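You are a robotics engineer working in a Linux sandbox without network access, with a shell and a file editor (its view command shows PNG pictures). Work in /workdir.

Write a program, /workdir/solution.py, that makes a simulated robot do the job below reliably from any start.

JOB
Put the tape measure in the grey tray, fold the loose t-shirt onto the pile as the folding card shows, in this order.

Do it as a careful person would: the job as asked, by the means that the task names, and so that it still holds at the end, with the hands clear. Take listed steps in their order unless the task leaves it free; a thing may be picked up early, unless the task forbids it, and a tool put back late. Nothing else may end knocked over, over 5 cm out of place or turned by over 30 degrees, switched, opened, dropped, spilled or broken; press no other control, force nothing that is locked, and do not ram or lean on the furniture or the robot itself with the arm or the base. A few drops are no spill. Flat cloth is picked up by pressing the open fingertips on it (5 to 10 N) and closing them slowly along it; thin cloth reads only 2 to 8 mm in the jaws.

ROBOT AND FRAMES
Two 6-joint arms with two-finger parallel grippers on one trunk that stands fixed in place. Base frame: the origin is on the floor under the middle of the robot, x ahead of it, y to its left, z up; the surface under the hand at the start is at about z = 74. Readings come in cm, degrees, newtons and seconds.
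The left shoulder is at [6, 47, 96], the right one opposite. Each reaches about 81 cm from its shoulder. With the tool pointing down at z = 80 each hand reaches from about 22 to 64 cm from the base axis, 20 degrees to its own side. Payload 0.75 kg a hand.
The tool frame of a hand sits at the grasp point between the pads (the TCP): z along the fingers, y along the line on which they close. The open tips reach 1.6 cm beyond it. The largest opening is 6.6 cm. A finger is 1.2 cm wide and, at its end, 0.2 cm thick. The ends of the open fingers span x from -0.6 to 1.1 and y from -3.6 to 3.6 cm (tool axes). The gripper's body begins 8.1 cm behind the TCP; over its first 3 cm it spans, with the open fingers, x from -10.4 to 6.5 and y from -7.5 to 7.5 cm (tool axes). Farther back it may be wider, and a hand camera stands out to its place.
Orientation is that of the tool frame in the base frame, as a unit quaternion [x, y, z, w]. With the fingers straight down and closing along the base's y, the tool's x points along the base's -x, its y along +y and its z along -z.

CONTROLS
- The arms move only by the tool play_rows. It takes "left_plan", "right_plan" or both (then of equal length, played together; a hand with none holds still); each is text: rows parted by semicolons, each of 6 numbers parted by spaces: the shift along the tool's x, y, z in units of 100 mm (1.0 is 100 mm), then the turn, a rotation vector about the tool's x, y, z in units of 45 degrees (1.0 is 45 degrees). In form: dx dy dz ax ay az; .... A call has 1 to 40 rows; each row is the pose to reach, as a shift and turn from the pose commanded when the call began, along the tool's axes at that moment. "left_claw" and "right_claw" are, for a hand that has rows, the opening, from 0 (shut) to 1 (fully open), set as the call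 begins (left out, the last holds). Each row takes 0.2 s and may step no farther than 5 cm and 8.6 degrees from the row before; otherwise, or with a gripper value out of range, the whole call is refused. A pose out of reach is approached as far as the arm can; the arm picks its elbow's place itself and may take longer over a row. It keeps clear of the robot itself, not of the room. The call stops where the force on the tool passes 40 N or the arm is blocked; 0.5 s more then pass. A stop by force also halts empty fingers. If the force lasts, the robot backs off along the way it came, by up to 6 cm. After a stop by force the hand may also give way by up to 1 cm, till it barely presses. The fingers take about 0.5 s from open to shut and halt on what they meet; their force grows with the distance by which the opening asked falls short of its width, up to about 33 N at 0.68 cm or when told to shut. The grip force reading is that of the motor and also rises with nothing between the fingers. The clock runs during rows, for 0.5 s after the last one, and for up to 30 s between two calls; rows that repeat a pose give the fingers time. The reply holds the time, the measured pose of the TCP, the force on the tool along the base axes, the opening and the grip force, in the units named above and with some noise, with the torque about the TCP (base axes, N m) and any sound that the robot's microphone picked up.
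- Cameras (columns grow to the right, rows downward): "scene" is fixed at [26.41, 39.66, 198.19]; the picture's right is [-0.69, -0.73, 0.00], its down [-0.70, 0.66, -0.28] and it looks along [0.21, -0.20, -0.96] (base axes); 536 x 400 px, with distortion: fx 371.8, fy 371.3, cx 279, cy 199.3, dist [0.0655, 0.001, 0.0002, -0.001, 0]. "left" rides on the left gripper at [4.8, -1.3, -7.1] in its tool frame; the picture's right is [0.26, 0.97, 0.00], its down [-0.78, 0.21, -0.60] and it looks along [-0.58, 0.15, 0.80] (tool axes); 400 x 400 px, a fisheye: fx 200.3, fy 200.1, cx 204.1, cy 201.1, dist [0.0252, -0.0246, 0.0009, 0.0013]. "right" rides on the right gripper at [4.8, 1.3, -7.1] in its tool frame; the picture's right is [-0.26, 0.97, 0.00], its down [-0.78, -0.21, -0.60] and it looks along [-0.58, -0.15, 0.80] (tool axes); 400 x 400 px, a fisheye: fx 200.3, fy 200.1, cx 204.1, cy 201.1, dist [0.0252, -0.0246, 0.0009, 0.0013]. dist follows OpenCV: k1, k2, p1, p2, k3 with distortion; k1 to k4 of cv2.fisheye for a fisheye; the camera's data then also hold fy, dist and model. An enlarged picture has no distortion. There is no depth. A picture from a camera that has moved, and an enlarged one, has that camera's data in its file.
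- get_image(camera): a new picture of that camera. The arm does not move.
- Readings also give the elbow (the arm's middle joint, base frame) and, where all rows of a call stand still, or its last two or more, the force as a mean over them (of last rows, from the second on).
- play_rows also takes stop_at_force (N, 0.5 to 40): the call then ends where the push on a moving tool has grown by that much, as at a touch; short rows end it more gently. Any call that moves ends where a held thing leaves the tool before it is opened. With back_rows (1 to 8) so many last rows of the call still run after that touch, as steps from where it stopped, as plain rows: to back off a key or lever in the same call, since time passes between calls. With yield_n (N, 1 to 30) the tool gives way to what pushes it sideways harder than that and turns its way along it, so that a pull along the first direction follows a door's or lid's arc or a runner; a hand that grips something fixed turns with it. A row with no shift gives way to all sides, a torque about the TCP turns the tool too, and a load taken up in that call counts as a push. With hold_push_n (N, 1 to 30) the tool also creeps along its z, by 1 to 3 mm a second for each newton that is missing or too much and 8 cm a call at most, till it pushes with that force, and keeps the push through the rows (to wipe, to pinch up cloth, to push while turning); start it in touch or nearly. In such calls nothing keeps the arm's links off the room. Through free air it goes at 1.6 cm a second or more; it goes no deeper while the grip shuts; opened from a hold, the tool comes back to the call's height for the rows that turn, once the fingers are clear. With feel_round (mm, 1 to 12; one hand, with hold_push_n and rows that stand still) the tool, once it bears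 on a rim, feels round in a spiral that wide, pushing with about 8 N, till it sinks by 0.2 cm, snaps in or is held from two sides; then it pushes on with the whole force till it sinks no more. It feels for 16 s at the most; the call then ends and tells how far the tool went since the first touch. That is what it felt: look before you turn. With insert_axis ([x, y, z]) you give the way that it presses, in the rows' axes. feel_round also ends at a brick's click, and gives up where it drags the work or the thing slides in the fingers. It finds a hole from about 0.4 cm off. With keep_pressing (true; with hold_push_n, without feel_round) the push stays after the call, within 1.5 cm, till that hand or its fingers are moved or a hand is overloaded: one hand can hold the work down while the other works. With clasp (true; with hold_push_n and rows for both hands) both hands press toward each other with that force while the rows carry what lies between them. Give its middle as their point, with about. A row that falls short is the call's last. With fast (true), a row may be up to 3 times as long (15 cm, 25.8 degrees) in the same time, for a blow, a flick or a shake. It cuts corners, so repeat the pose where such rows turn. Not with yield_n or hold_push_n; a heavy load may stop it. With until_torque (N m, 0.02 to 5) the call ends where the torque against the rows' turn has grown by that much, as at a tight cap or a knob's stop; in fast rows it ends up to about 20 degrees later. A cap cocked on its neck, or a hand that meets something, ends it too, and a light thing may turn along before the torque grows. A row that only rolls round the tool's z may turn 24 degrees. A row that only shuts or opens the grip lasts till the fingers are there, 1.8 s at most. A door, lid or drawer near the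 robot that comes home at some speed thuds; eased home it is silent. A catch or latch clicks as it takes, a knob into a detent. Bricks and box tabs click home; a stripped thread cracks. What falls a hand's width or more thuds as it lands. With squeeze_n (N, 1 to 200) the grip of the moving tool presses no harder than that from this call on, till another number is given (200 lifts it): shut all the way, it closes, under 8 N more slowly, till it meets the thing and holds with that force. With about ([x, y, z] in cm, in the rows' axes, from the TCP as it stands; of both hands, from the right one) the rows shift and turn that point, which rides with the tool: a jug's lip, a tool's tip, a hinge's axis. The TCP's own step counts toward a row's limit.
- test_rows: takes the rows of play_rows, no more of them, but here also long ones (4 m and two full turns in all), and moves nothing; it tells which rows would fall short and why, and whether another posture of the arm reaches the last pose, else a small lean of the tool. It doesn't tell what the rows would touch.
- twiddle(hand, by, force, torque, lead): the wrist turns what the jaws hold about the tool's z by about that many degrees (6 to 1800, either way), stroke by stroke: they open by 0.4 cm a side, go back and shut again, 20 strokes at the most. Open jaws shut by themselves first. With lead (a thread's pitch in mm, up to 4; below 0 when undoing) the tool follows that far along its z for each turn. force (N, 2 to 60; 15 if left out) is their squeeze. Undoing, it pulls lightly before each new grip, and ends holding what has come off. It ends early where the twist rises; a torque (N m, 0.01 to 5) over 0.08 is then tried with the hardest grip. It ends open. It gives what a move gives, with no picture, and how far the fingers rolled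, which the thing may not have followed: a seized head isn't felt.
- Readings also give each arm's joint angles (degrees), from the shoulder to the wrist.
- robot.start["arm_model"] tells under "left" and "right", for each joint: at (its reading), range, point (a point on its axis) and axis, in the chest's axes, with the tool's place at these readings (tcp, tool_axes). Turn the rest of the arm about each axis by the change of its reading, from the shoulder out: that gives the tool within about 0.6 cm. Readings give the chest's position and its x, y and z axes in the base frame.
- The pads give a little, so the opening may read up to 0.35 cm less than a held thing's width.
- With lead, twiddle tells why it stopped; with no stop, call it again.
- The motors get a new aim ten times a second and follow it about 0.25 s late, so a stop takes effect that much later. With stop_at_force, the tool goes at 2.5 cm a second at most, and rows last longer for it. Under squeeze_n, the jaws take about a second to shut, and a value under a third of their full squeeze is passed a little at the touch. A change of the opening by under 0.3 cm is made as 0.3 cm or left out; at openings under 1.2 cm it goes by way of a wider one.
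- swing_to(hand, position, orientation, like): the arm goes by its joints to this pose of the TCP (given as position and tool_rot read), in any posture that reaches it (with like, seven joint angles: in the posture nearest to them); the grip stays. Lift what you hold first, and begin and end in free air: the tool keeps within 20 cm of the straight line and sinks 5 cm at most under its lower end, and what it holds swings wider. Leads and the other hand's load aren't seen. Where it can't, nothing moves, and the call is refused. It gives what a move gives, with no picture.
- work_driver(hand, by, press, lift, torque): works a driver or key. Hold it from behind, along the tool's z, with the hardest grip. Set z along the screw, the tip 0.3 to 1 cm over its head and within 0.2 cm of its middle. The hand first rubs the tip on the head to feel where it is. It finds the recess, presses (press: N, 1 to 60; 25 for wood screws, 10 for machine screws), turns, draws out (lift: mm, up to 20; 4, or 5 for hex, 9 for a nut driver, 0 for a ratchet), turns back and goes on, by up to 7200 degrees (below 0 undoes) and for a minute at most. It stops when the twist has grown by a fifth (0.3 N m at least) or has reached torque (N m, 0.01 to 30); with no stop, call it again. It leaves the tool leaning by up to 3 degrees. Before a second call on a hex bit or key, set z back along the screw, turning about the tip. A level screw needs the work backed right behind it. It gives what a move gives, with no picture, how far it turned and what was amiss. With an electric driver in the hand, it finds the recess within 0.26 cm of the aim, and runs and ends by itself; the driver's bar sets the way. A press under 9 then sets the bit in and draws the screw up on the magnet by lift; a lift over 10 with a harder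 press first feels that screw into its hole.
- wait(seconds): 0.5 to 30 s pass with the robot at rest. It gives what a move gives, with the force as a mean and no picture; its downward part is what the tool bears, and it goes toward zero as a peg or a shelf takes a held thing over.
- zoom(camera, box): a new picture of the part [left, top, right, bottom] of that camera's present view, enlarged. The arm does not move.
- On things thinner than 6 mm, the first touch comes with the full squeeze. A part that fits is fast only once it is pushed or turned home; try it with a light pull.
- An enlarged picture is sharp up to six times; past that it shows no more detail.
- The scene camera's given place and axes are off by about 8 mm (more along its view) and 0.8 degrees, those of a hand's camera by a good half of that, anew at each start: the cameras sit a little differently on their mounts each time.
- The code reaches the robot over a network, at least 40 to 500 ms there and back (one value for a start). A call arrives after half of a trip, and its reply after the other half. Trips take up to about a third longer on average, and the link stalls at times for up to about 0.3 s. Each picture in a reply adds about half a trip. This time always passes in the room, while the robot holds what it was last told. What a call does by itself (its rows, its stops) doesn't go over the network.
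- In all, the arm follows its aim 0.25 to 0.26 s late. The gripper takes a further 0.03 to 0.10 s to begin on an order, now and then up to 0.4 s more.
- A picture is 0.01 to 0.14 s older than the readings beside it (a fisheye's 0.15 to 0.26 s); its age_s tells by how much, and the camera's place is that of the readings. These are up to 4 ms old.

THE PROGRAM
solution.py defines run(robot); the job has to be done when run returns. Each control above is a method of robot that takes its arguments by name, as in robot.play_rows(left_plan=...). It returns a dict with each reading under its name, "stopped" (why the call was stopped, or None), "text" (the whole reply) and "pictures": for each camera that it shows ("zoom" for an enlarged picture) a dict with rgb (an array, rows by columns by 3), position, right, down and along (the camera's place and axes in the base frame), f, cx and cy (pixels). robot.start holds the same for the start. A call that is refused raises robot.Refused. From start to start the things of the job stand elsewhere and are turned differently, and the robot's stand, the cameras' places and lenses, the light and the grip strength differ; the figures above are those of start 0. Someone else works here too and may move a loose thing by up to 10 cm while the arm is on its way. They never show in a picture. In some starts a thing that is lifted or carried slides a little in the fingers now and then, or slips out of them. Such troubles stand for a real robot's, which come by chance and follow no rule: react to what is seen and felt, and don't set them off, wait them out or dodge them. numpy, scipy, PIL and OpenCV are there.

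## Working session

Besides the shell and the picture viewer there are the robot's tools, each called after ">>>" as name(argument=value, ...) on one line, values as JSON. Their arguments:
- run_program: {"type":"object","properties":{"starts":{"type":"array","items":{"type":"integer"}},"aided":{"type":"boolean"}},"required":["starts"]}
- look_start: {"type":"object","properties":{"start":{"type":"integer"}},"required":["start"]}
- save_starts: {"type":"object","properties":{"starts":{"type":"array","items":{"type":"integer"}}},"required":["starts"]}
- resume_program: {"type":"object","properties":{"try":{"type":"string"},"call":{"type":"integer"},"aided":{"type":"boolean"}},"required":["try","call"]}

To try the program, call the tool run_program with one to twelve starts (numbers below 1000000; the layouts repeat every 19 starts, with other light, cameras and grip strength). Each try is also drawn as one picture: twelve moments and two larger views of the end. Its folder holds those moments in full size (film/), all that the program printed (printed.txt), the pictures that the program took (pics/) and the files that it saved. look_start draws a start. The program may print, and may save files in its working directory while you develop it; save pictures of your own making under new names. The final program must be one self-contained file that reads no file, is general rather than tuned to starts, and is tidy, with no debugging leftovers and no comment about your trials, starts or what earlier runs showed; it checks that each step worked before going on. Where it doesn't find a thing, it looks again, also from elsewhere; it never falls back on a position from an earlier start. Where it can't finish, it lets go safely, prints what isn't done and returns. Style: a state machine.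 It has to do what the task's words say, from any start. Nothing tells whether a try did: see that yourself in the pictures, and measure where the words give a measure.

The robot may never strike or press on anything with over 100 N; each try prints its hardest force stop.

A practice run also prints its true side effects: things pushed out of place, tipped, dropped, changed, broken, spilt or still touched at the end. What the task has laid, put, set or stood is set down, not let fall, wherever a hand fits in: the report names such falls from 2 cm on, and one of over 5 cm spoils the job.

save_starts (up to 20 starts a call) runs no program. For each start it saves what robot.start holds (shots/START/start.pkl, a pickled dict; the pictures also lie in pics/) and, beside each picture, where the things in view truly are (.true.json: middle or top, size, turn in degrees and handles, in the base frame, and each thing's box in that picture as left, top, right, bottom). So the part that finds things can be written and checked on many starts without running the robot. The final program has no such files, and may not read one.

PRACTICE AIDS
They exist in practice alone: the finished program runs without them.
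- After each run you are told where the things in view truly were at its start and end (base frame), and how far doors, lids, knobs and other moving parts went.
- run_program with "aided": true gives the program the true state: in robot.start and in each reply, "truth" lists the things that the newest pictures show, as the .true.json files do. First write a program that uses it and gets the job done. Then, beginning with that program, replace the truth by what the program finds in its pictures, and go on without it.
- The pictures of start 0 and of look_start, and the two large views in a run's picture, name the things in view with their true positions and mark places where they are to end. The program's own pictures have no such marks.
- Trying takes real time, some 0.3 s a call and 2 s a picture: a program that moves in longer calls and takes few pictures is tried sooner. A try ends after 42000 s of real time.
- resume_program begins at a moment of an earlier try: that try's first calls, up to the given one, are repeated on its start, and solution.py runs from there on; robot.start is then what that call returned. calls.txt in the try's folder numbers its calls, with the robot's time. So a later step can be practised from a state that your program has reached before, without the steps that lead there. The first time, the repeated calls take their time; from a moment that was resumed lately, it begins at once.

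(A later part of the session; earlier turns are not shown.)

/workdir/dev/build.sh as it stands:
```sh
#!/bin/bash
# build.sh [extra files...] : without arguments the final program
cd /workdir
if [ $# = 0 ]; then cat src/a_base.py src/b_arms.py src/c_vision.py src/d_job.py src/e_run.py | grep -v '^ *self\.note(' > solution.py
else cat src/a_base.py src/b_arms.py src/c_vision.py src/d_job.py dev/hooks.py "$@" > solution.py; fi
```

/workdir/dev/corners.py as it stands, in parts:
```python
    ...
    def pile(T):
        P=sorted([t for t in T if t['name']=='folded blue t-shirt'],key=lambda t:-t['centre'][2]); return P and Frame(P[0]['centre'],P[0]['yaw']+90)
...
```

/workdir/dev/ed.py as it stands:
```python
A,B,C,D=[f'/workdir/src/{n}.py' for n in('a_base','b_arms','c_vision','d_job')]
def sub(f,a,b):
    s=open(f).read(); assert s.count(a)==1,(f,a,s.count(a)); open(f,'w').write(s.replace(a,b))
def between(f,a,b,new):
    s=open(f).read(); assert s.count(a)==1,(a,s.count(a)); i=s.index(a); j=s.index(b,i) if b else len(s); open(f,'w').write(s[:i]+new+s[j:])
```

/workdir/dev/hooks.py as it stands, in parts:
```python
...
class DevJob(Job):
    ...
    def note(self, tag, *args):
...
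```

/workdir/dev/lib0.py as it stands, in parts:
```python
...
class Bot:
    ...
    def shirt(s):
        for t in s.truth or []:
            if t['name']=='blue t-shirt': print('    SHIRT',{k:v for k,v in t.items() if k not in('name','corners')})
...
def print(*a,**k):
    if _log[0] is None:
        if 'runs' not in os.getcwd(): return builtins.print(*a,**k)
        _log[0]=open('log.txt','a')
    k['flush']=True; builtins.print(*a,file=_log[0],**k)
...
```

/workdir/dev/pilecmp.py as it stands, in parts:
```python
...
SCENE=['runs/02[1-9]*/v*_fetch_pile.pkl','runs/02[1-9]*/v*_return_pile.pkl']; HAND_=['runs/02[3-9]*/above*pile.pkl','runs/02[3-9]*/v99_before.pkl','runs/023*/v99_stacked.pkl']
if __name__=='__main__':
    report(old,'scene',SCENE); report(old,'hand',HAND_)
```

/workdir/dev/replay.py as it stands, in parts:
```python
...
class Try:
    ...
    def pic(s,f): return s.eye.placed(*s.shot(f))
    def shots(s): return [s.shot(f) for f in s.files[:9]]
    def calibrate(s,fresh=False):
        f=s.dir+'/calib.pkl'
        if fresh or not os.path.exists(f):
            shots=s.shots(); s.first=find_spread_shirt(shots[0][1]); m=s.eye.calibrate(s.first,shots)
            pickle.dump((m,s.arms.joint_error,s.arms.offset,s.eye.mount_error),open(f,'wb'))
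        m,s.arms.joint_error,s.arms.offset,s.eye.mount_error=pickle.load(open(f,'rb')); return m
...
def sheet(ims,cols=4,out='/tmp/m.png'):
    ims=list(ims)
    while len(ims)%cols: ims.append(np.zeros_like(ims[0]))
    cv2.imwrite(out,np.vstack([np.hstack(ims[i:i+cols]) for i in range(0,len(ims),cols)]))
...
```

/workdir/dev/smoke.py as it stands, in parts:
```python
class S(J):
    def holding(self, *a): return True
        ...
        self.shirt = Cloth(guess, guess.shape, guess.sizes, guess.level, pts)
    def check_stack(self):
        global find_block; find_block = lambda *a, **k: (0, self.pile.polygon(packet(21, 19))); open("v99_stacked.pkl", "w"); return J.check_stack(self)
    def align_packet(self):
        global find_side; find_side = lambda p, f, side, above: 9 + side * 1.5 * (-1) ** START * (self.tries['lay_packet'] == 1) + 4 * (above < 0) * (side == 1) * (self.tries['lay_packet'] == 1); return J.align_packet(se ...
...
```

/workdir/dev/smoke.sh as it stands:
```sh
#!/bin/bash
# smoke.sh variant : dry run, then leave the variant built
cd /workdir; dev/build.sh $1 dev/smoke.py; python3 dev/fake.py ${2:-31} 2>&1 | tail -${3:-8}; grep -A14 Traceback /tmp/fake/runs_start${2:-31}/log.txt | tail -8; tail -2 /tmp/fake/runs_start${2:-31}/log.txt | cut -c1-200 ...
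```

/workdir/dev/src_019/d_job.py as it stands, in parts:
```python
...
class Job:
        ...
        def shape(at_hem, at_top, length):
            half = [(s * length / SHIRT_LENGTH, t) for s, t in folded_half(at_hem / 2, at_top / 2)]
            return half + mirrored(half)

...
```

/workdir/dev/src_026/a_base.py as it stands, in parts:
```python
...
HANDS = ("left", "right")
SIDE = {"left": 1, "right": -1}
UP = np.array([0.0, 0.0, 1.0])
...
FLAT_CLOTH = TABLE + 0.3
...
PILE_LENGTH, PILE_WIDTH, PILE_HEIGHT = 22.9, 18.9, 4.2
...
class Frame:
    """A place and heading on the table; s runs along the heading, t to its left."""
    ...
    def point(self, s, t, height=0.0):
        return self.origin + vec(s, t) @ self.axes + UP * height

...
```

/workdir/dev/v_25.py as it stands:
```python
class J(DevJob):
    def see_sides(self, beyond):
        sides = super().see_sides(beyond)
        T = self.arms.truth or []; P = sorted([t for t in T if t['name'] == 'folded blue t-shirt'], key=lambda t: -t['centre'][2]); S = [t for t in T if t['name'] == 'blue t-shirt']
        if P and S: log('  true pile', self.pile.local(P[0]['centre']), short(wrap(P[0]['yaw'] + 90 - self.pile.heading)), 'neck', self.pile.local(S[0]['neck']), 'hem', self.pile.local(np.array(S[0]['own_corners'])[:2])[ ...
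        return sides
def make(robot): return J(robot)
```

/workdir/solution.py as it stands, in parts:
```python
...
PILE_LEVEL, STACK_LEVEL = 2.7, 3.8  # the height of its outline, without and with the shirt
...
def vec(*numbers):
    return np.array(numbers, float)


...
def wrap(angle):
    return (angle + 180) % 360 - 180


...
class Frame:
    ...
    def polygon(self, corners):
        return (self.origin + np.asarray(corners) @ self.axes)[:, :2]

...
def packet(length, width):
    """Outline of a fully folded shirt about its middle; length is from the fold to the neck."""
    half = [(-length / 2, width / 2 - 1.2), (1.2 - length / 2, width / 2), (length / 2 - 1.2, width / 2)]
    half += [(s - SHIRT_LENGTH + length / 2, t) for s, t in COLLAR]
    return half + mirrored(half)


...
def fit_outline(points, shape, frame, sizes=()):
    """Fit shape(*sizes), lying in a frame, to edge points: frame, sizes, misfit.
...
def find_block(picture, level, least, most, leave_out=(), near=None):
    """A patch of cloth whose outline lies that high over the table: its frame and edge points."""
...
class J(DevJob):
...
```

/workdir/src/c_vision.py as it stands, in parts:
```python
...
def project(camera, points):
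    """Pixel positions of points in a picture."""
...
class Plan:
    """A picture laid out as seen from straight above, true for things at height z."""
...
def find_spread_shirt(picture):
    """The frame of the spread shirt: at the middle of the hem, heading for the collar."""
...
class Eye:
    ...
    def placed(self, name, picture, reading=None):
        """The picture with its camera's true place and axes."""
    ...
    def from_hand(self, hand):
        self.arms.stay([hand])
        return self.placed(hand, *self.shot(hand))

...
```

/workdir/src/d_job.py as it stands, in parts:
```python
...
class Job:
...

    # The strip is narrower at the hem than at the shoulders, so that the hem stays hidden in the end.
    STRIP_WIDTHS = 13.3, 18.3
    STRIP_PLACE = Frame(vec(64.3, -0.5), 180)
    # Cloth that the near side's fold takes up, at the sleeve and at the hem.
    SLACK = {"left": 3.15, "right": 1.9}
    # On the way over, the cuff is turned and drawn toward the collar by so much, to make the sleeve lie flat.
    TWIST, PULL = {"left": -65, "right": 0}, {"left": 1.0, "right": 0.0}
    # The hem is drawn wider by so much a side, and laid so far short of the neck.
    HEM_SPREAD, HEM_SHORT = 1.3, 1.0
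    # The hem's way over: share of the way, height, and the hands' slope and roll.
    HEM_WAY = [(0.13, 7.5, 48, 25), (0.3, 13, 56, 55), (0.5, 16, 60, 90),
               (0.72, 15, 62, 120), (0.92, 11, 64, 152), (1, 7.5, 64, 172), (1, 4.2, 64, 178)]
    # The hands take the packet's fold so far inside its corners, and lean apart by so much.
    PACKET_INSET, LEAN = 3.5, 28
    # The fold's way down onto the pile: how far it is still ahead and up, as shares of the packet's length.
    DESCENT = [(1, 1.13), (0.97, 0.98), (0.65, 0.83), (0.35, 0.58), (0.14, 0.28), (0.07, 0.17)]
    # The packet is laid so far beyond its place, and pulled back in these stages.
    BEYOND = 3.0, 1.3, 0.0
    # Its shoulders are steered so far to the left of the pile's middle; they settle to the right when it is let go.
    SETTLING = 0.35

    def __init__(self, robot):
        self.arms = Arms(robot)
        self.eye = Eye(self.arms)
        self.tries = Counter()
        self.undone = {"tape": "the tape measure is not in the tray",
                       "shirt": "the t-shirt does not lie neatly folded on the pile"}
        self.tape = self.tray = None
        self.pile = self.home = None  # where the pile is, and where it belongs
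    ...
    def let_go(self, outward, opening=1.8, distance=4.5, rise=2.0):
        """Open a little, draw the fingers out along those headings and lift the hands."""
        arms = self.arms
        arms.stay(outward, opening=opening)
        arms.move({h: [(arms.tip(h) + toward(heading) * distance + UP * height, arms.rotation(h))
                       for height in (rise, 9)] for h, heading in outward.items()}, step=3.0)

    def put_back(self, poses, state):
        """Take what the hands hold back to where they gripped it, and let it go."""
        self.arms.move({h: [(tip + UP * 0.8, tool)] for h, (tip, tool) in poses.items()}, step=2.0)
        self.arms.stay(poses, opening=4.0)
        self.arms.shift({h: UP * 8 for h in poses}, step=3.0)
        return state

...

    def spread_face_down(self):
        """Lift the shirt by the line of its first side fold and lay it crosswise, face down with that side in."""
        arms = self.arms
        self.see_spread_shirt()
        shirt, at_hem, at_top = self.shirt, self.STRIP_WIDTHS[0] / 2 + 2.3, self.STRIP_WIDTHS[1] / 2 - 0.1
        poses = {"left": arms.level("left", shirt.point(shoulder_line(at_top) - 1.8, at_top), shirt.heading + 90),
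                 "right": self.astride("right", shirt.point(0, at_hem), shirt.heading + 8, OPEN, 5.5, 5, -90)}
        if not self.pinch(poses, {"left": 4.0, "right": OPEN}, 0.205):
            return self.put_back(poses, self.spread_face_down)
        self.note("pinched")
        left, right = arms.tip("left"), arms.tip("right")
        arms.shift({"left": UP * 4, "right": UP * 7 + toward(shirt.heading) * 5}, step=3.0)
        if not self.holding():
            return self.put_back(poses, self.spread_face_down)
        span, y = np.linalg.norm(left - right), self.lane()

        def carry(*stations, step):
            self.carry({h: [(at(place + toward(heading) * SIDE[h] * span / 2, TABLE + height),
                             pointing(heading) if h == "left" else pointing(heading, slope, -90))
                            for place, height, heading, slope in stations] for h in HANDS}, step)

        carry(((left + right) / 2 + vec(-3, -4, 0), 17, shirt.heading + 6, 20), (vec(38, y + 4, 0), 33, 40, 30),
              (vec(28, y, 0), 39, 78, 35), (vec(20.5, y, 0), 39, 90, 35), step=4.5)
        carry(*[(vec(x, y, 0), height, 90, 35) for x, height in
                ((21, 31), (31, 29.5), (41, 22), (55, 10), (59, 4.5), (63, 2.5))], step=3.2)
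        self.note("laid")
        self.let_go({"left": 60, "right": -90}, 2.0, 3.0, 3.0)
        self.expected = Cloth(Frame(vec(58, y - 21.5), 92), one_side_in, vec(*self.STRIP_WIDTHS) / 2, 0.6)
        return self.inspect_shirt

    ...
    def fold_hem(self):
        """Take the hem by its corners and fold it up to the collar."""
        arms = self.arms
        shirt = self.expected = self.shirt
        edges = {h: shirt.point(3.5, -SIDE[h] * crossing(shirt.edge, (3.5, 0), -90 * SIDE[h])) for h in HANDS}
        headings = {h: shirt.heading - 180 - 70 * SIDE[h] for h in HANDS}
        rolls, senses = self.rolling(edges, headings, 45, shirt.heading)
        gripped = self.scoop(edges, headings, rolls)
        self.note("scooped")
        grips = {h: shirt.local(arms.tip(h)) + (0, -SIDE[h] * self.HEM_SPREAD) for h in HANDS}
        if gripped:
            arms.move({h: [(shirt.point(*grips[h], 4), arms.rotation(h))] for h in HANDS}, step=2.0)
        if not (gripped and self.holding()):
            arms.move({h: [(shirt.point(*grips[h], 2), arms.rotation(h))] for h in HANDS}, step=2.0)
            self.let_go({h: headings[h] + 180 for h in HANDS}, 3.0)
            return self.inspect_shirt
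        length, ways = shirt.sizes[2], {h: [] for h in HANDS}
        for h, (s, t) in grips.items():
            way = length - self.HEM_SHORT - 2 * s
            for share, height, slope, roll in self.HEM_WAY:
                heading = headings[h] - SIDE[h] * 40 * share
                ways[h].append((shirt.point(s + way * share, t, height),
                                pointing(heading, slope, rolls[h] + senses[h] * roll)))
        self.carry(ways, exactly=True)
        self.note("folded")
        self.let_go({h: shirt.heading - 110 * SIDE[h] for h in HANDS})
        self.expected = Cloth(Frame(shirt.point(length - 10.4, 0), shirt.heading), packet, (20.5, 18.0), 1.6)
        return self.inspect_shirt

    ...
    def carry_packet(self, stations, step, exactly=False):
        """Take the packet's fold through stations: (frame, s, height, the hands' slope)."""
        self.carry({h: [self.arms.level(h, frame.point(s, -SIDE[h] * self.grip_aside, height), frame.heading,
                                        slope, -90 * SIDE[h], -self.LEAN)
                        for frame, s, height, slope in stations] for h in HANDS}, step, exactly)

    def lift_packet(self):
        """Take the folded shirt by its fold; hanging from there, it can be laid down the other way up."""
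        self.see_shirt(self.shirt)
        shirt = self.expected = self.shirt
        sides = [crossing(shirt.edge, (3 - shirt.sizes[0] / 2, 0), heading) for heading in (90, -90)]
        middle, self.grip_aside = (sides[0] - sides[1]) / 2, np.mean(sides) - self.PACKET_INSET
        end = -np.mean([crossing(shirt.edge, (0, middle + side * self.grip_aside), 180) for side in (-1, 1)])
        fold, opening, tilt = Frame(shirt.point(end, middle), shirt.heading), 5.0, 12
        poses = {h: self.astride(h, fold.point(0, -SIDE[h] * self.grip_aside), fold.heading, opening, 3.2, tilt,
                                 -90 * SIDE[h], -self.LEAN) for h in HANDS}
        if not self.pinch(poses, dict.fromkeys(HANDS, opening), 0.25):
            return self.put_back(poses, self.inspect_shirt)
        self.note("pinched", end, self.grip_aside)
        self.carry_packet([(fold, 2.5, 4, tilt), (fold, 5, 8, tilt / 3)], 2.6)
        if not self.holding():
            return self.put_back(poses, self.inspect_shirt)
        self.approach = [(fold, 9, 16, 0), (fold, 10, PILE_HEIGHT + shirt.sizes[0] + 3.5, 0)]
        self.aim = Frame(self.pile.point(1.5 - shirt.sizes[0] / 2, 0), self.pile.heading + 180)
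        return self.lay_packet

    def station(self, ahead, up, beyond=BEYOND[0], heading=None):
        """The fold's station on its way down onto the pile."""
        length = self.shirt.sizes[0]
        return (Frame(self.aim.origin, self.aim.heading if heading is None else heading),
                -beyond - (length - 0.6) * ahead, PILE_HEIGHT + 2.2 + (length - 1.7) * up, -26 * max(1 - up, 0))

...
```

View /tmp/m.png

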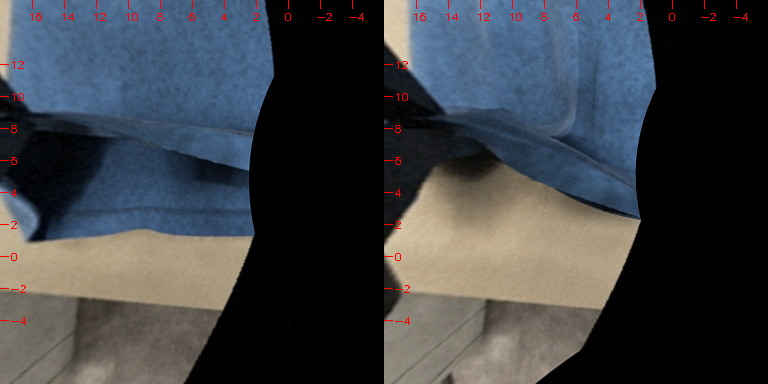

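```bash
cd /workdir && python3 - <<'EOF'
exec(open('dev/ed.py').read())
sub(D,'''        if not self.holding():
            return self.put_back(poses, self.spread_face_down)
        span, y''','''        if not (self.holding() and self.is_bare(shirt.point(2.5, at_hem + 1.5))):
            return self.put_back(poses, self.spread_face_down)
        span, y''')
sub(D,'''    def spread_face_down(self):
''','''    def is_bare(self, spot):
        """Whether the table shows at a spot under the right hand, or a layer of cloth has stayed behind there."""
        plan = Plan(self.eye.from_hand("right"), FLAT_CLOTH)
        share = plan.cloth[np.linalg.norm(plan.places - spot[:2], axis=2) < 1.0].mean()
        self.note("bare", share)
        return share < 0.6

    def spread_face_down(self):
''')
sub(D,'''    # The hem is drawn wider by so much a side, and laid so far short of the neck.
    HEM_SPREAD, HEM_SHORT = 1.3, 1.0
''','''    # The hem is drawn wider by so much, less on the side that unrolls more, and laid so far short of the neck.
    HEM_SPREAD, HEM_SHORT = {"left": 0.7, "right": 1.7}, 1.0
''')
sub(D,'(0, -SIDE[h] * self.HEM_SPREAD)','(0, -SIDE[h] * self.HEM_SPREAD[h])')
sub(D,'self.pile.point(1.5 - shirt.sizes[0] / 2, 0)','self.pile.point(1.5 - shirt.sizes[0] / 2, -0.3)')
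sub(D,'''    # Its shoulders are steered so far to the left of the pile's middle; they settle to the right when it is let go.
    SETTLING = 0.35
''','''    # It is steered so far to the left of the pile's middle, since it settles to the right when it is let go.
    SETTLING = 0.2
''')
between(D,'    def align_packet(self):','    def check_stack(','''    def askew(self, shoulders, widest):
        """By what angle the laid shirt lies to the left; what reaches over the pile's edge counts as a shoulder."""
        shoulders = np.where(np.isnan(shoulders), widest, shoulders)
        left, right = shoulders + (widest - shoulders) * np.clip(widest - PILE_WIDTH / 2, 0, 1)
        return np.degrees(np.nan_to_num((left - right) / 2 - self.SETTLING) / (self.shirt.sizes[0] - 2))

    def align_packet(self):
        """Pull the shirt into its place, steering it to the pile's middle; if a flap hangs down, lay it anew."""
        square = self.pile.heading + 180
        shoulders, widest = self.see_sides(self.BEYOND[0])
        for begin, end in zip(self.BEYOND, self.BEYOND[1:]):
            steered = np.clip(self.aim.heading - 1.2 * self.askew(shoulders, widest), square - 8, square + 8)
            self.carry_packet([self.station(*self.DESCENT[-1], begin + (end - begin) * u,
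                                            np.interp(u, (0, 0.6), (self.aim.heading, steered)))
                               for u in (0.3, 0.65, 1)], 0.6, exactly=True)
            self.aim = Frame(self.aim.origin, steered)
            self.note("steered", steered - square)
            shoulders, widest = self.see_sides(end)
        flaps = widest > np.fmax(shoulders + 0.5, PILE_WIDTH / 2 + 1.3)
        if flaps.any() and self.holding() and self.tries["lay_packet"] < 3:
            self.approach = [self.station(*shares, 0) for shares in self.DESCENT[-2:0:-1]]
            self.aim = Frame(self.aim.origin, square + (self.aim.heading - square) / 2 + flaps @ (-1, 1))
            return self.lay_packet
        self.carry_packet([self.station(0, 0, 0)], 1.5)
        self.note("lowered")
        self.let_go(dict.fromkeys(HANDS, self.aim.heading), 3.0, 3.0, 1.8)
        return self.check_stack if np.isfinite(shoulders).any() else self.inspect_shirt

''')
EOF
dev/smoke.sh dev/v_25.py 31 4; cat dev/smoke.py; awk 'length>120{print FILENAME": "FNR": "length}' src/*.py
```

```text
call 131 align_packet left {'roll2'}  end [33.7 25.7 81.6] q [-23.  11. 142. -95.  26. 171.]
call 132 align_packet left {'roll2'}  end [30.7 26.6 90.6] q [-24. -11. 144. -56.  32. 127.]
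    clock 215.4
Done.
== finish #147 t=211.6 real=2
end {} 215.4 2
class S(J):
    def holding(self, *a): return True
    def see_shirt(self, guess):
        self.eye.step_aside(area(25, 68, -18, 32))
        P = np.array(guess.shape(*guess.sizes)); pts = np.vstack([np.linspace(a, b, 30) for a, b in zip(P, np.roll(P, -1, 0))])
        self.shirt = Cloth(guess, guess.shape, guess.sizes, guess.level, pts)
    def check_stack(self):
        global find_block; find_block = lambda *a, **k: (0, self.pile.polygon(packet(21, 19))); open("v99_stacked.pkl", "w"); return J.check_stack(self)
    def align_packet(self):
        global find_side; find_side = lambda p, f, side, above: 9 + side * 1.5 * (-1) ** START * (self.tries['lay_packet'] == 1) + 4 * (above < 0) * (side == 1) * (self.tries['lay_packet'] == 1); return J.align_packet(self)
    def see_pile(self, level, leave_out=()): self.eye.from_above('left', self.pile.origin); log('  pile', self.pile.origin, self.pile.heading); return vec(21, 19)
    def calibrate(self):
        self.eye.calibrate = lambda *a: 0
        for h in HANDS: self.arms.joint_error[h] = vec(1, .3, -.3, 3, -1.5, -4) * .3; self.arms.offset[h] = vec(.5, -.5, .2)
        Job.calibrate(self); return self.take_tape
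    def things(self):
        import json, glob
        return {t['name']: t for n in (0, 5, START % 19) for f in sorted(glob.glob(f'/workdir/shots/{n}/pics/*.true.json')) for t in json.load(open(f))['things']}
    def see_tape_and_tray(self):
        T = self.things(); self.arms.travel({"right": (vec(*self.SURVEYS[0][0]), pointing(0))}, opening=OPEN)
        self.tape = at(T['tape measure']['centre'] if self.tries['take_tape'] == 1 else self.tray.origin, TABLE); p = T['grey tray']; self.tray = Frame(p['centre'], p['yaw'])
        global find_tape; find_tape = lambda p: self.tape
    def has_tape(self): return True
    def see_spread_shirt(self):
        T = self.things(); self.eye.step_aside(area(22, 74, -18, 62))
        self.shirt = Cloth(Frame(vec(26.04, 6.65), 6), whole_shirt, (), .6); p = T['folded blue t-shirt']; self.pile = Frame(p['centre'], p['yaw'] + 90)
    def clearance(self, hand, tcp, tool, opening):
        """least gaps of a box model of the gripper's body"""
        r = max(5.4, opening / 2 + 4.2)
        P = np.array([(x, y, z) for x in (-2, 2) for y in (-r, 0, r) for z in (-8.1, -11)] + [(x, y, z) for x in (-10.4, 6.5) for y in (-2.3, 2.3) for z in (-8.1, -12)])
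        P = tcp + tool.apply(P); out = {'table': P[:, 2].min() - TABLE}
        def box(frame, size, top):
            d = np.c_[abs(frame.local(P)) - np.array(size) / 2, P[:, 2] - top]; return np.linalg.norm(np.clip(d, 0, None), axis=1).min() if (d.max(1) > 0).all() else d.max(1).min()
        out['platform'] = box(Frame(vec(0, 0), 0), (35, 200), 84.5)
        if self.tray: out['tray'] = box(self.tray, TRAY_SIZE, 76.2)
        if self.pile and self.name not in ('fetch_pile', 'return_pile'): out['pile'] = box(self.pile, (23.5, 19), 78.2)
        return out
def make(robot):
    job = S(robot); robot.job = job; return job
```

```bash
cd /workdir && python3 - <<'EOF'
exec(open('dev/ed.py').read())
sub(D,'square + (self.aim.heading - square) / 2 + flaps @ (-1, 1))','square + flaps @ (-2, 2))')
EOF
cat > /tmp/a.py <<'EOF'
exec(open('/workdir/dev/replay.py').read())
for r in ('028','029'):
    d=pickle.load(open(f'runs/{r}_start100/lifted.pkl','rb')); S=Frame(*d['shirt']); plan=Plan(d['pic'],FLAT_CLOTH)
    print([round(plan.cloth[np.linalg.norm(plan.places - S.point(s,t)[:2], axis=2) < 1.0].mean(),2) for s,t in ((2.5,10.45),(2.5,9.5),(2.5,8.95),(3,8.95),(4,8.95))])
# the whole calibration, as now written, on all twelve tries
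for n in range(91,103):
    T=Try('026',n); shots=T.shots(); ok=T.eye.calibrate(find_spread_shirt(shots[0][1]),shots); g=find_spread_shirt(T.eye.placed(*shots[0])); print(n,ok,(g.origin[:2]-(26.05,6.65)).round(1),end='; ',flush=True)
EOF
python3 /tmp/a.py
```

```text
[np.float64(0.98), np.float64(0.9), np.float64(0.94), np.float64(1.0), np.float64(1.0)]
[np.float64(0.0), np.float64(0.0), np.float64(0.0), np.float64(0.0), np.float64(0.0)]
91 True [-0.4  0.3]; 92 True [-0.5  0.3]; 93 True [ 0.1 -0.2]; 94 True [0.3 0.3]; 95 True [ 0.4 -0.2]; 96 True [-0.1 -0.2]; 97 True [-0.4 -0.1]; 98 True [-0.  -0.1]; 99 True [-0.3  0.2]; 100 True [ 0.3 -0.2]; 101 True [-0.5  0.1]; 102 True [0. 0.]; 
```

```bash
cd /workdir && grep -n -v play_rows runs/026_start94/calls.txt | sed -n 17,30p | cut -d: -f2 | tr '\n' ';'; cat > /tmp/a.py <<'EOF'
exec(open('/workdir/dev/replay.py').read())
T=Try('026',94); T.calibrate()
fr,pts=find_block(T.pic('126_left'),PILE_LEVEL,300,900,[Frame((34,-7),180).polygon(packet(21.5,19.5))],vec(41.5,17,74))
pile=fit_outline(pts,packet,Frame(fr.origin,-17+wrap(4*(fr.heading+17))/4),(21.5,19))[0]
job=dict(tray=dict(F=(vec(48.3,-25.2,74),-83)),pile=dict(F=(pile.origin,pile.heading)),home=dict(F=(vec(46,47,74),3)),shirt=dict(C=(vec(33,-7,74),180,'packet',(20.5,17.5),1.6,None)))
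pickle.dump(dict(name='lift_packet',job=job,shut={'left':False,'right':False},joint_error=T.arms.joint_error,offset=T.arms.offset,mount_error=T.eye.mount_error,start=T.arms.robot.start,state={},n=105),open('/workdir/dev/r94.pkl','wb'))
EOF
python3 /tmp/a.py
cat dev/v_25.py | sed '$d' > dev/v_30.py; cat >> dev/v_30.py <<'EOF'
    RESUME = '/workdir/dev/r94.pkl'
    def return_pile(self): return None
def make(robot): return J(robot)
EOF
dev/build.sh dev/v_30.py; python3 -m py_compile solution.py
```

```text
83 141.9 s zoom;91 153.8 s zoom;94 156.9 s get_image;103 171.0 s get_image;105 172.8 s zoom;116 190.2 s get_image;117 190.4 s get_image;120 193.0 s get_image;121 193.2 s get_image;124 195.6 s get_image;125 195.7 s get_image;130 205.3 s get_image;131 205.4 s get_image;134 207.8 s get_image;
```

>>> resume_program(try="026_start94", call=105, aided=true)

```text
start 94: the program ran to its end; ended at 233 s after 56 calls; force stops 0; side effects: works pile was pushed out of place; picture: runs/030_start94/film.png
truly, at the start (base frame, cm): tape measure middle [31.7, -23.5, 74.9], turned -62.0 degrees; works tray top [48.3, -25.2, 74.4], turned -83.0 degrees; blue t-shirt middle [49.1, 9.1, 74.2], its own corners (two of the hem, then the upper outer ends) [[24.3, 23.2, 74.2], [27.8, -9.9, 74.2], [63.2, -14.8, 74.3], [57.9, 35.4, 74.3]], the middle of its top edge [69.3, 11.2, 74.2], 100% lying open; grey tray middle [48.3, -25.2, 75.0], turned -83.0 degrees
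truly, at the end (base frame, cm): tape measure middle [48.5, -25.0, 75.3], turned -49.0 degrees; works tray top [48.3, -25.2, 74.4], turned -83.0 degrees; blue t-shirt middle [40.4, 17.8, 79.5], its own corners (two of the hem, then the upper outer ends) [[51.3, 25.9, 76.1], [45.7, 7.3, 78.6], [44.0, 17.2, 79.3], [49.0, 13.1, 78.3]], the middle of its top edge [50.5, 11.5, 78.3], 31% lying open; grey tray middle [48.3, -25.2, 75.0], turned -83.0 degrees; folded blue t-shirt middle [42.0, 17.9, 77.1], turned -108.0 degrees; folded blue t-shirt middle [41.8, 18.4, 75.0], turned -111.0 degrees
Not done: the tape measure is not in the tray
```

```bash
cd /workdir; cut -c1-150 runs/030_start94/log.txt; cat > dev/rear.py <<'EOF'
"""rear.py DIR... : rear views at each stage of laying, and the final overhead"""
exec(open('/workdir/dev/replay.py').read())
def rear(P,pile,tag,s0=7):
    k=14; out=[]
    for h in HANDS:
        t=np.arange(14,2,-1/k) if h=='left' else np.arange(-2,-14,-1/k); t,z=np.meshgrid(t,np.arange(10,-1,-1/k))
        pts=pile.point(s0,0)+t[...,None]*pile.axes[1]+z[...,None]*UP
        im=cv2.remap(P[h]['rgb'],project(P[h],pts).astype(np.float32),None,cv2.INTER_CUBIC)[:,:,::-1].copy()
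        im=cv2.convertScaleAbs(im,alpha=1.3)
        for m,c in((9.45,(0,0,255)),(10.95,(0,200,255))):
            x=int((14-m)*k) if h=='left' else int((m-2)*k); cv2.line(im,(x,0),(x,12),c,1); cv2.line(im,(x,140),(x,160),c,1)
        out.append(im)
    im=np.hstack(out); cv2.putText(im,tag,(130,14),0,.5,(0,0,0),1); return cv2.copyMakeBorder(im,0,4,0,6,0)
if __name__=='__main__':
  ims=[]
  for D in sys.argv[1:]:
    L,R=(sorted(glob.glob(f'/workdir/runs/{D}/h*_align_packet_{h}.pkl')) for h in HANDS)
    for i,(l,r) in enumerate(zip(L,R)):
        l,r=(pickle.load(open(f,'rb')) for f in (l,r)); ims.append(rear({'left':l['pic'],'right':r['pic']},Frame(*l['pile']),f'{D[:3]} {i//3}.{i%3}'))
  sheet(ims,3,'/tmp/m2.png')
EOF
python3 dev/rear.py 030_start94; C=1 K=12 python3 dev/final.py 030; python3 -c "
import cv2,numpy as np
a=cv2.imread('/tmp/m2.png');b=cv2.imread('/tmp/m.png');h=max(a.shape[0],b.shape[0]);f=lambda x:cv2.copyMakeBorder(x,0,h-x.shape[0],0,0,0);cv2.imwrite('/tmp/m.png',np.hstack([f(a),f(b)]))"
```

```text
== lift_packet #105 t=172.8 real=0
  seen [32.6 -5.7 74. ] 180.0 [20.5 17.5] | centre=[32.6,-6.4,75.3] corners=[[20.1,-11.8,74.3],[42.4,-14.1,75.3],[42.0,1.5,74.9],[22.9,2.5,76.5]] top_
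  #111 closed | l [42.5 -1.6 75.5] F[ 0  0 10] w0.5 | r [ 42.1 -10.4  75.8] F[-5 -2  9] w0.62
  #111 pinched -10.3 5.1 | l [42.5 -1.6 75.5] F[ 0  0 10] w0.5 | r [ 42.1 -10.4  75.8] F[-5 -2  9] w0.62
== lay_packet #112 t=182.0 real=141
  #114 over | l [ 56.   18.8 101.7] F[-17   1  -2] w0.46 | r [ 52.8   9.3 101.6] F[-10  -8  -2] w0.57
  #116 laid | l [38.4 24.6 83.5] F[ 8 -3 -4] w0.43 | r [35.5 14.8 83.4] F[2 5 2] w0.57
== align_packet #116 t=190.2 real=327
  shoulders [ 8.7  9.1 11.3  9.1]
  true pile [ 1.1 -0.4] 0.0 neck [13.2 -2.4] hem [10.1 -5.7]
  #120 steered -3.3 | l [37.  24.8 83.6] F[ 7 -3 -6] w0.43 | r [33.4 15.3 83.6] F[ -4 -16   2] w0.57
  shoulders [ 9.1  9.8 11.4  9.8]
  true pile [ 1.1 -0.4] 0.0 neck [12.8 -3.1] hem [10.5 -6.5]
  #124 steered -5.6 | l [36.  25.2 83.6] F[ 6 -2 -4] w0.43 | r [32.  15.9 83.5] F[1 4 1] w0.57
  shoulders [ 8.8 10.2 11.2 10.2]
  true pile [ 1.1 -0.4] 0.0 neck [12.  -3.7] hem [10.4 -7.1]
== lay_packet #126 t=195.3 real=455
  #128 over | l [ 55.8  17.9 101.7] F[-17   2  -1] w0.43 | r [ 52.3   8.6 101.9] F[-6 -6 -5] w0.56
  #130 laid | l [38.4 24.3 83.3] F[ 7 -2 -4] w0.42 | r [35.3 14.6 83.2] F[1 6 1] w0.56
== align_packet #130 t=203.5 real=620
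  shoulders [ 8.2 10.8 11.2 10.8]
  true pile [ 1.1 -0.4] 0.0 neck [13.  -4.4] hem [ 9.7 -8.8]
  #134 steered -2.0 | l [36.8 24.9 83.6] F[ 3 -2 -2] w0.42 | r [33.4 15.4 83.6] F[ -4 -16   0] w0.56
  shoulders [ 8.7 10.8 11.4 10.8]
  true pile [ 1.1 -0.4] 0.0 neck [12.8 -4. ] hem [10.3 -8.8]
  #138 steered -2.4 | l [35.7 25.4 83.7] F[ 7 -2 -4] w0.42 | r [32.3 15.9 83.6] F[0 1 1] w0.56
  shoulders [ 8.9 10.9 11.4 10.9]
  true pile [ 1.1 -0.4] 0.0 neck [11.9 -3.9] hem [10.1 -8.9]
== lay_packet #140 t=208.7 real=753
  #142 over | l [ 55.8  18.  101.8] F[-17   1  -2] w0.42 | r [ 52.4   8.6 101.4] F[ 0  1 -4] w0.55
  #144 laid | l [38.6 24.4 83.4] F[ 6 -4 -3] w0.42 | r [35.3 14.8 83.8] F[1 3 3] w0.56
== align_packet #144 t=217.0 real=917
  shoulders [ 7.6  4.5 11.2 11.3]
  true pile [ 1.1 -0.4] 0.0 neck [13.2 -6.1] hem [ 9.8 -9.1]
  #148 steered -1.1 | l [36.8 25.  83.6] F[ 6 -3 -4] w0.42 | r [33.6 15.3 83.1] F[-1 -5  0] w0.56
  shoulders [ 8.4  9.4 11.3 11.3]
  true pile [ 1.1 -0.4] 0.0 neck [12.8 -5.1] hem [ 9.9 -8.9]
  #152 steered -0.3 | l [35.5 25.4 83.7] F[ 6 -3 -4] w0.42 | r [32.4 15.6 82.8] F[ 1  2 -4] w0.56
  shoulders [ 9.1 10.7 11.3 11.2]
  true pile [ 1.1 -0.4] 0.0 neck [12.1 -4.2] hem [10.1 -8.9]
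  #155 lowered | l [34.7 25.8 81.1] F[1 0 2] w0.42 | r [31.1 16.6 82.2] F[ -3 -16   0] w0.55
== check_stack #157 t=226.5 real=1134
  beyond [1.6 1.9]
== return_pile #161 t=232.4 real=1145
end {'tape': 'the tape measure is not in the tray'} 232.4 1145
```

View /tmp/m.png

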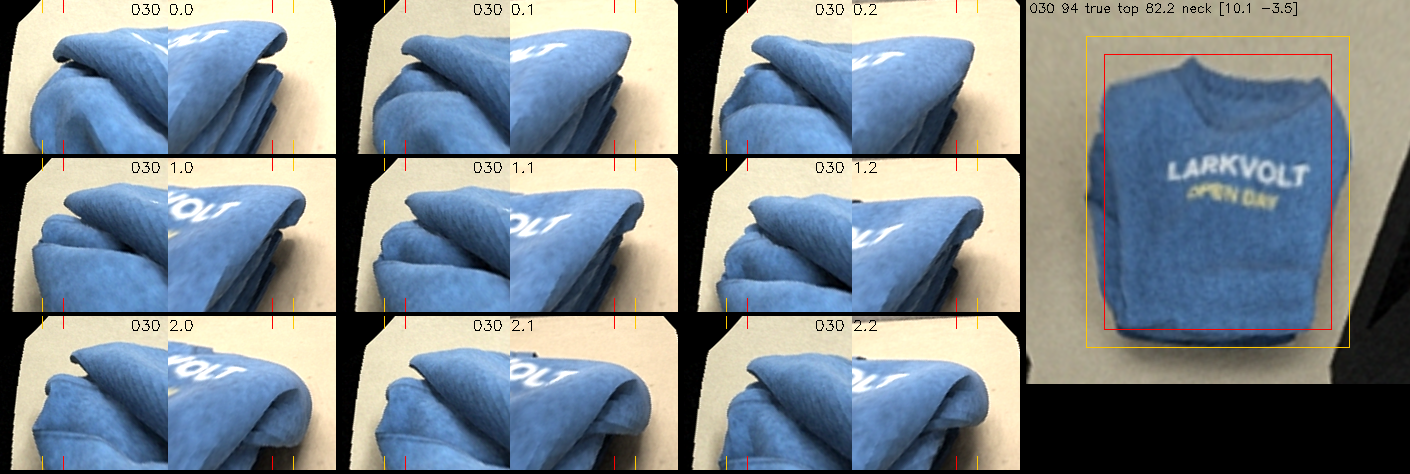

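```bash
cd /workdir; ls runs | tail -8; wc -l src/*; cat src/a_base.py
```

```text
026_start95
026_start96
026_start97
026_start98
026_start99
028_start100
029_start100
030_start94
  179 src/a_base.py
  196 src/b_arms.py
  321 src/c_vision.py
  594 src/d_job.py
    4 src/e_run.py
 1294 total
"""Put the tape measure in the tray, then fold the loose t-shirt onto the pile.

The shirt is folded as the card shows: face down, sides and sleeves in, hem up
to the collar, turned over onto the pile. The last step takes both hands, so the
pile is slid to where both reach it and is put back in its place afterwards.

Lengths are in cm and angles in degrees, in the robot's base frame.
"""
from collections import Counter

import cv2
import numpy as np
from scipy import ndimage
from scipy.optimize import least_squares
from scipy.spatial.transform import Rotation

HANDS = ("left", "right")
SIDE = {"left": 1, "right": -1}
UP = np.array([0.0, 0.0, 1.0])
TABLE = 74.0
FLAT_CLOTH = TABLE + 0.3

# The arms: link lengths, the fingertips in the tool frame, the largest opening.
UPPER_ARM, ELBOW_OFFSET = np.hypot(30, 6), np.degrees(np.arctan2(6, 30))
FOREARM, HAND = 30.0, 20.0
TIP = np.array([0.0, 0.0, 1.6])
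OPEN = 6.6
ROLL_RANGE = 167

# The things. The shirt's half outline runs from the hem's corner to the neck,
# as (distance from the hem, distance from the middle line).
TAPE_WIDTH, TAPE_HEIGHT = 5.0, 1.8
TRAY_SIZE, TRAY_HEIGHT, TRAY_FLOOR = (11.0, 9.0), 2.0, 0.4
PILE_LENGTH, PILE_WIDTH, PILE_HEIGHT = 22.9, 18.9, 4.2
PILE_LEVEL, STACK_LEVEL = 2.7, 3.8  # the height of its outline, without and with the shirt
PILE_OFFSET, PILE_DRAG = 1.2, 9.0  # its middle lies so far toward the collar; it bears at about this radius
HEM_CORNER, CUFF_TOP, SHOULDER = (0.0, 16.65), (34.2, 25.5), (41.2, 14.4)
COLLAR = [(44.0, 6.6), (45.3, 5.4), (43.9, 2.8), (43.5, 0.0)]
SHIRT_HALF = [HEM_CORNER, (26.4, 16.6), (24.9, 20.3), CUFF_TOP, SHOULDER] + COLLAR
SHIRT_LENGTH = 43.5


class GiveUp(Exception):
    """The job cannot be carried on."""


# ---------------------------------------------------------------- geometry

def vec(*numbers):
    return np.array(numbers, float)


def at(point, z):
    return vec(point[0], point[1], z)


def toward(heading):
    return vec(np.cos(np.radians(heading)), np.sin(np.radians(heading)), 0)


def heading_of(direction):
    return np.degrees(np.arctan2(direction[1], direction[0]))


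def wrap(angle):
    return (angle + 180) % 360 - 180


def turn(axis, angle):
    return Rotation.from_euler(axis, angle, degrees=True)


def pointing(heading, slope=0, roll=0):
    """Tool rotation: fingers tipped from straight down toward heading, then rolled."""
    return turn("z", heading) * turn("y", 180 - slope) * turn("z", roll)


class Frame:
    """A place and heading on the table; s runs along the heading, t to its left."""

    def __init__(self, origin, heading):
        self.origin = at(origin, TABLE)
        self.heading = heading
        self.axes = np.array([toward(heading), toward(heading + 90)])

    def point(self, s, t, height=0.0):
        return self.origin + vec(s, t) @ self.axes + UP * height

    def polygon(self, corners):
        return (self.origin + np.asarray(corners) @ self.axes)[:, :2]

    def local(self, points):
        return (np.asarray(points)[..., :2] - self.origin[:2]) @ self.axes[:, :2].T

    def is_near(self, other, distance, angle):
        return abs(self.origin - other.origin).max() < distance and abs(wrap(self.heading - other.heading)) < angle


def mirrored(half):
    return [(s, -t) for s, t in half[::-1]]


def shoulder_line(t):
    """Distance from the hem to the shirt's top edge, t from the middle line."""
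    return np.interp(abs(t), [COLLAR[0][1], SHOULDER[1], CUFF_TOP[1]],
                     [COLLAR[0][0], SHOULDER[0], CUFF_TOP[0]])


def folded_half(at_hem, at_top):
    """Half outline of the shirt with that side folded in."""
    return [(0.0, at_hem), (shoulder_line(at_top), at_top)] + COLLAR


def whole_shirt():
    return SHIRT_HALF + mirrored(SHIRT_HALF)


def one_side_in(at_hem, at_top):
    return SHIRT_HALF + mirrored(folded_half(at_hem, at_top))


def strip(at_hem, at_top, length):
    """Outline of the shirt with both sides folded in, that wide at the hem and at the top."""
    half = [(s * length / SHIRT_LENGTH, t) for s, t in folded_half(at_hem / 2, at_top / 2)]
    return half + mirrored(half)


def packet(length, width):
    """Outline of a fully folded shirt about its middle; length is from the fold to the neck."""
    half = [(-length / 2, width / 2 - 1.2), (1.2 - length / 2, width / 2), (length / 2 - 1.2, width / 2)]
    half += [(s - SHIRT_LENGTH + length / 2, t) for s, t in COLLAR]
    return half + mirrored(half)


def rectangle(length, width, chamfer=1.0):
    s, t = length / 2, width / 2
    half = [(-s, t - chamfer), (chamfer - s, t), (s - chamfer, t), (s, t - chamfer)]
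    return half + mirrored(half)


def distance_to_outline(points, polygon):
    sides = np.roll(polygon, -1, 0) - polygon
    offsets = points[:, None] - polygon
    share = np.clip((offsets * sides).sum(2) / ((sides ** 2).sum(1) + 1e-9), 0, 1)
    return np.linalg.norm(offsets - share[..., None] * sides, axis=2).min(1)


def soften(misses, scale):
    """Misses in units of scale, with the large ones counting for little."""
    return np.sqrt(np.log1p((misses / scale) ** 2))


def fit_outline(points, shape, frame, sizes=()):
    """Fit shape(*sizes), lying in a frame, to edge points: frame, sizes, misfit.

    A size that the points leave open stays as it was given.
    """
    def misses(x):
        return distance_to_outline(points, Frame(x[:2], x[2]).polygon(shape(*x[3:])))

    x = np.r_[frame.origin[:2], frame.heading, sizes]
    for scale in (2.0, 0.4):
        x = least_squares(lambda x: np.r_[soften(misses(x), scale), (x[3:] - sizes) / scale / 1.5], x, max_nfev=80).x
    return Frame(x[:2], x[2]), x[3:], np.percentile(misses(x), 90)


def completed(points, polygon):
    """Edge points, with the polygon's own where a stretch of the edge was not seen."""
    own = np.vstack([np.linspace(a, b, int(2 * np.linalg.norm(b - a)) + 2)
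                     for a, b in zip(polygon, np.roll(polygon, -1, 0))])
    return np.vstack([points, own[np.linalg.norm(own[:, None] - points, axis=2).min(1) > 1.5]])


def crossing(points, through, heading):
    """How far from a point, along that heading, an outline's edge points lie."""
    along, across = Frame(through, heading).local(points).T
    along, across = along[along > 0], abs(across[along > 0])
    return np.median(along[across <= max(1.0, across.min())])
```

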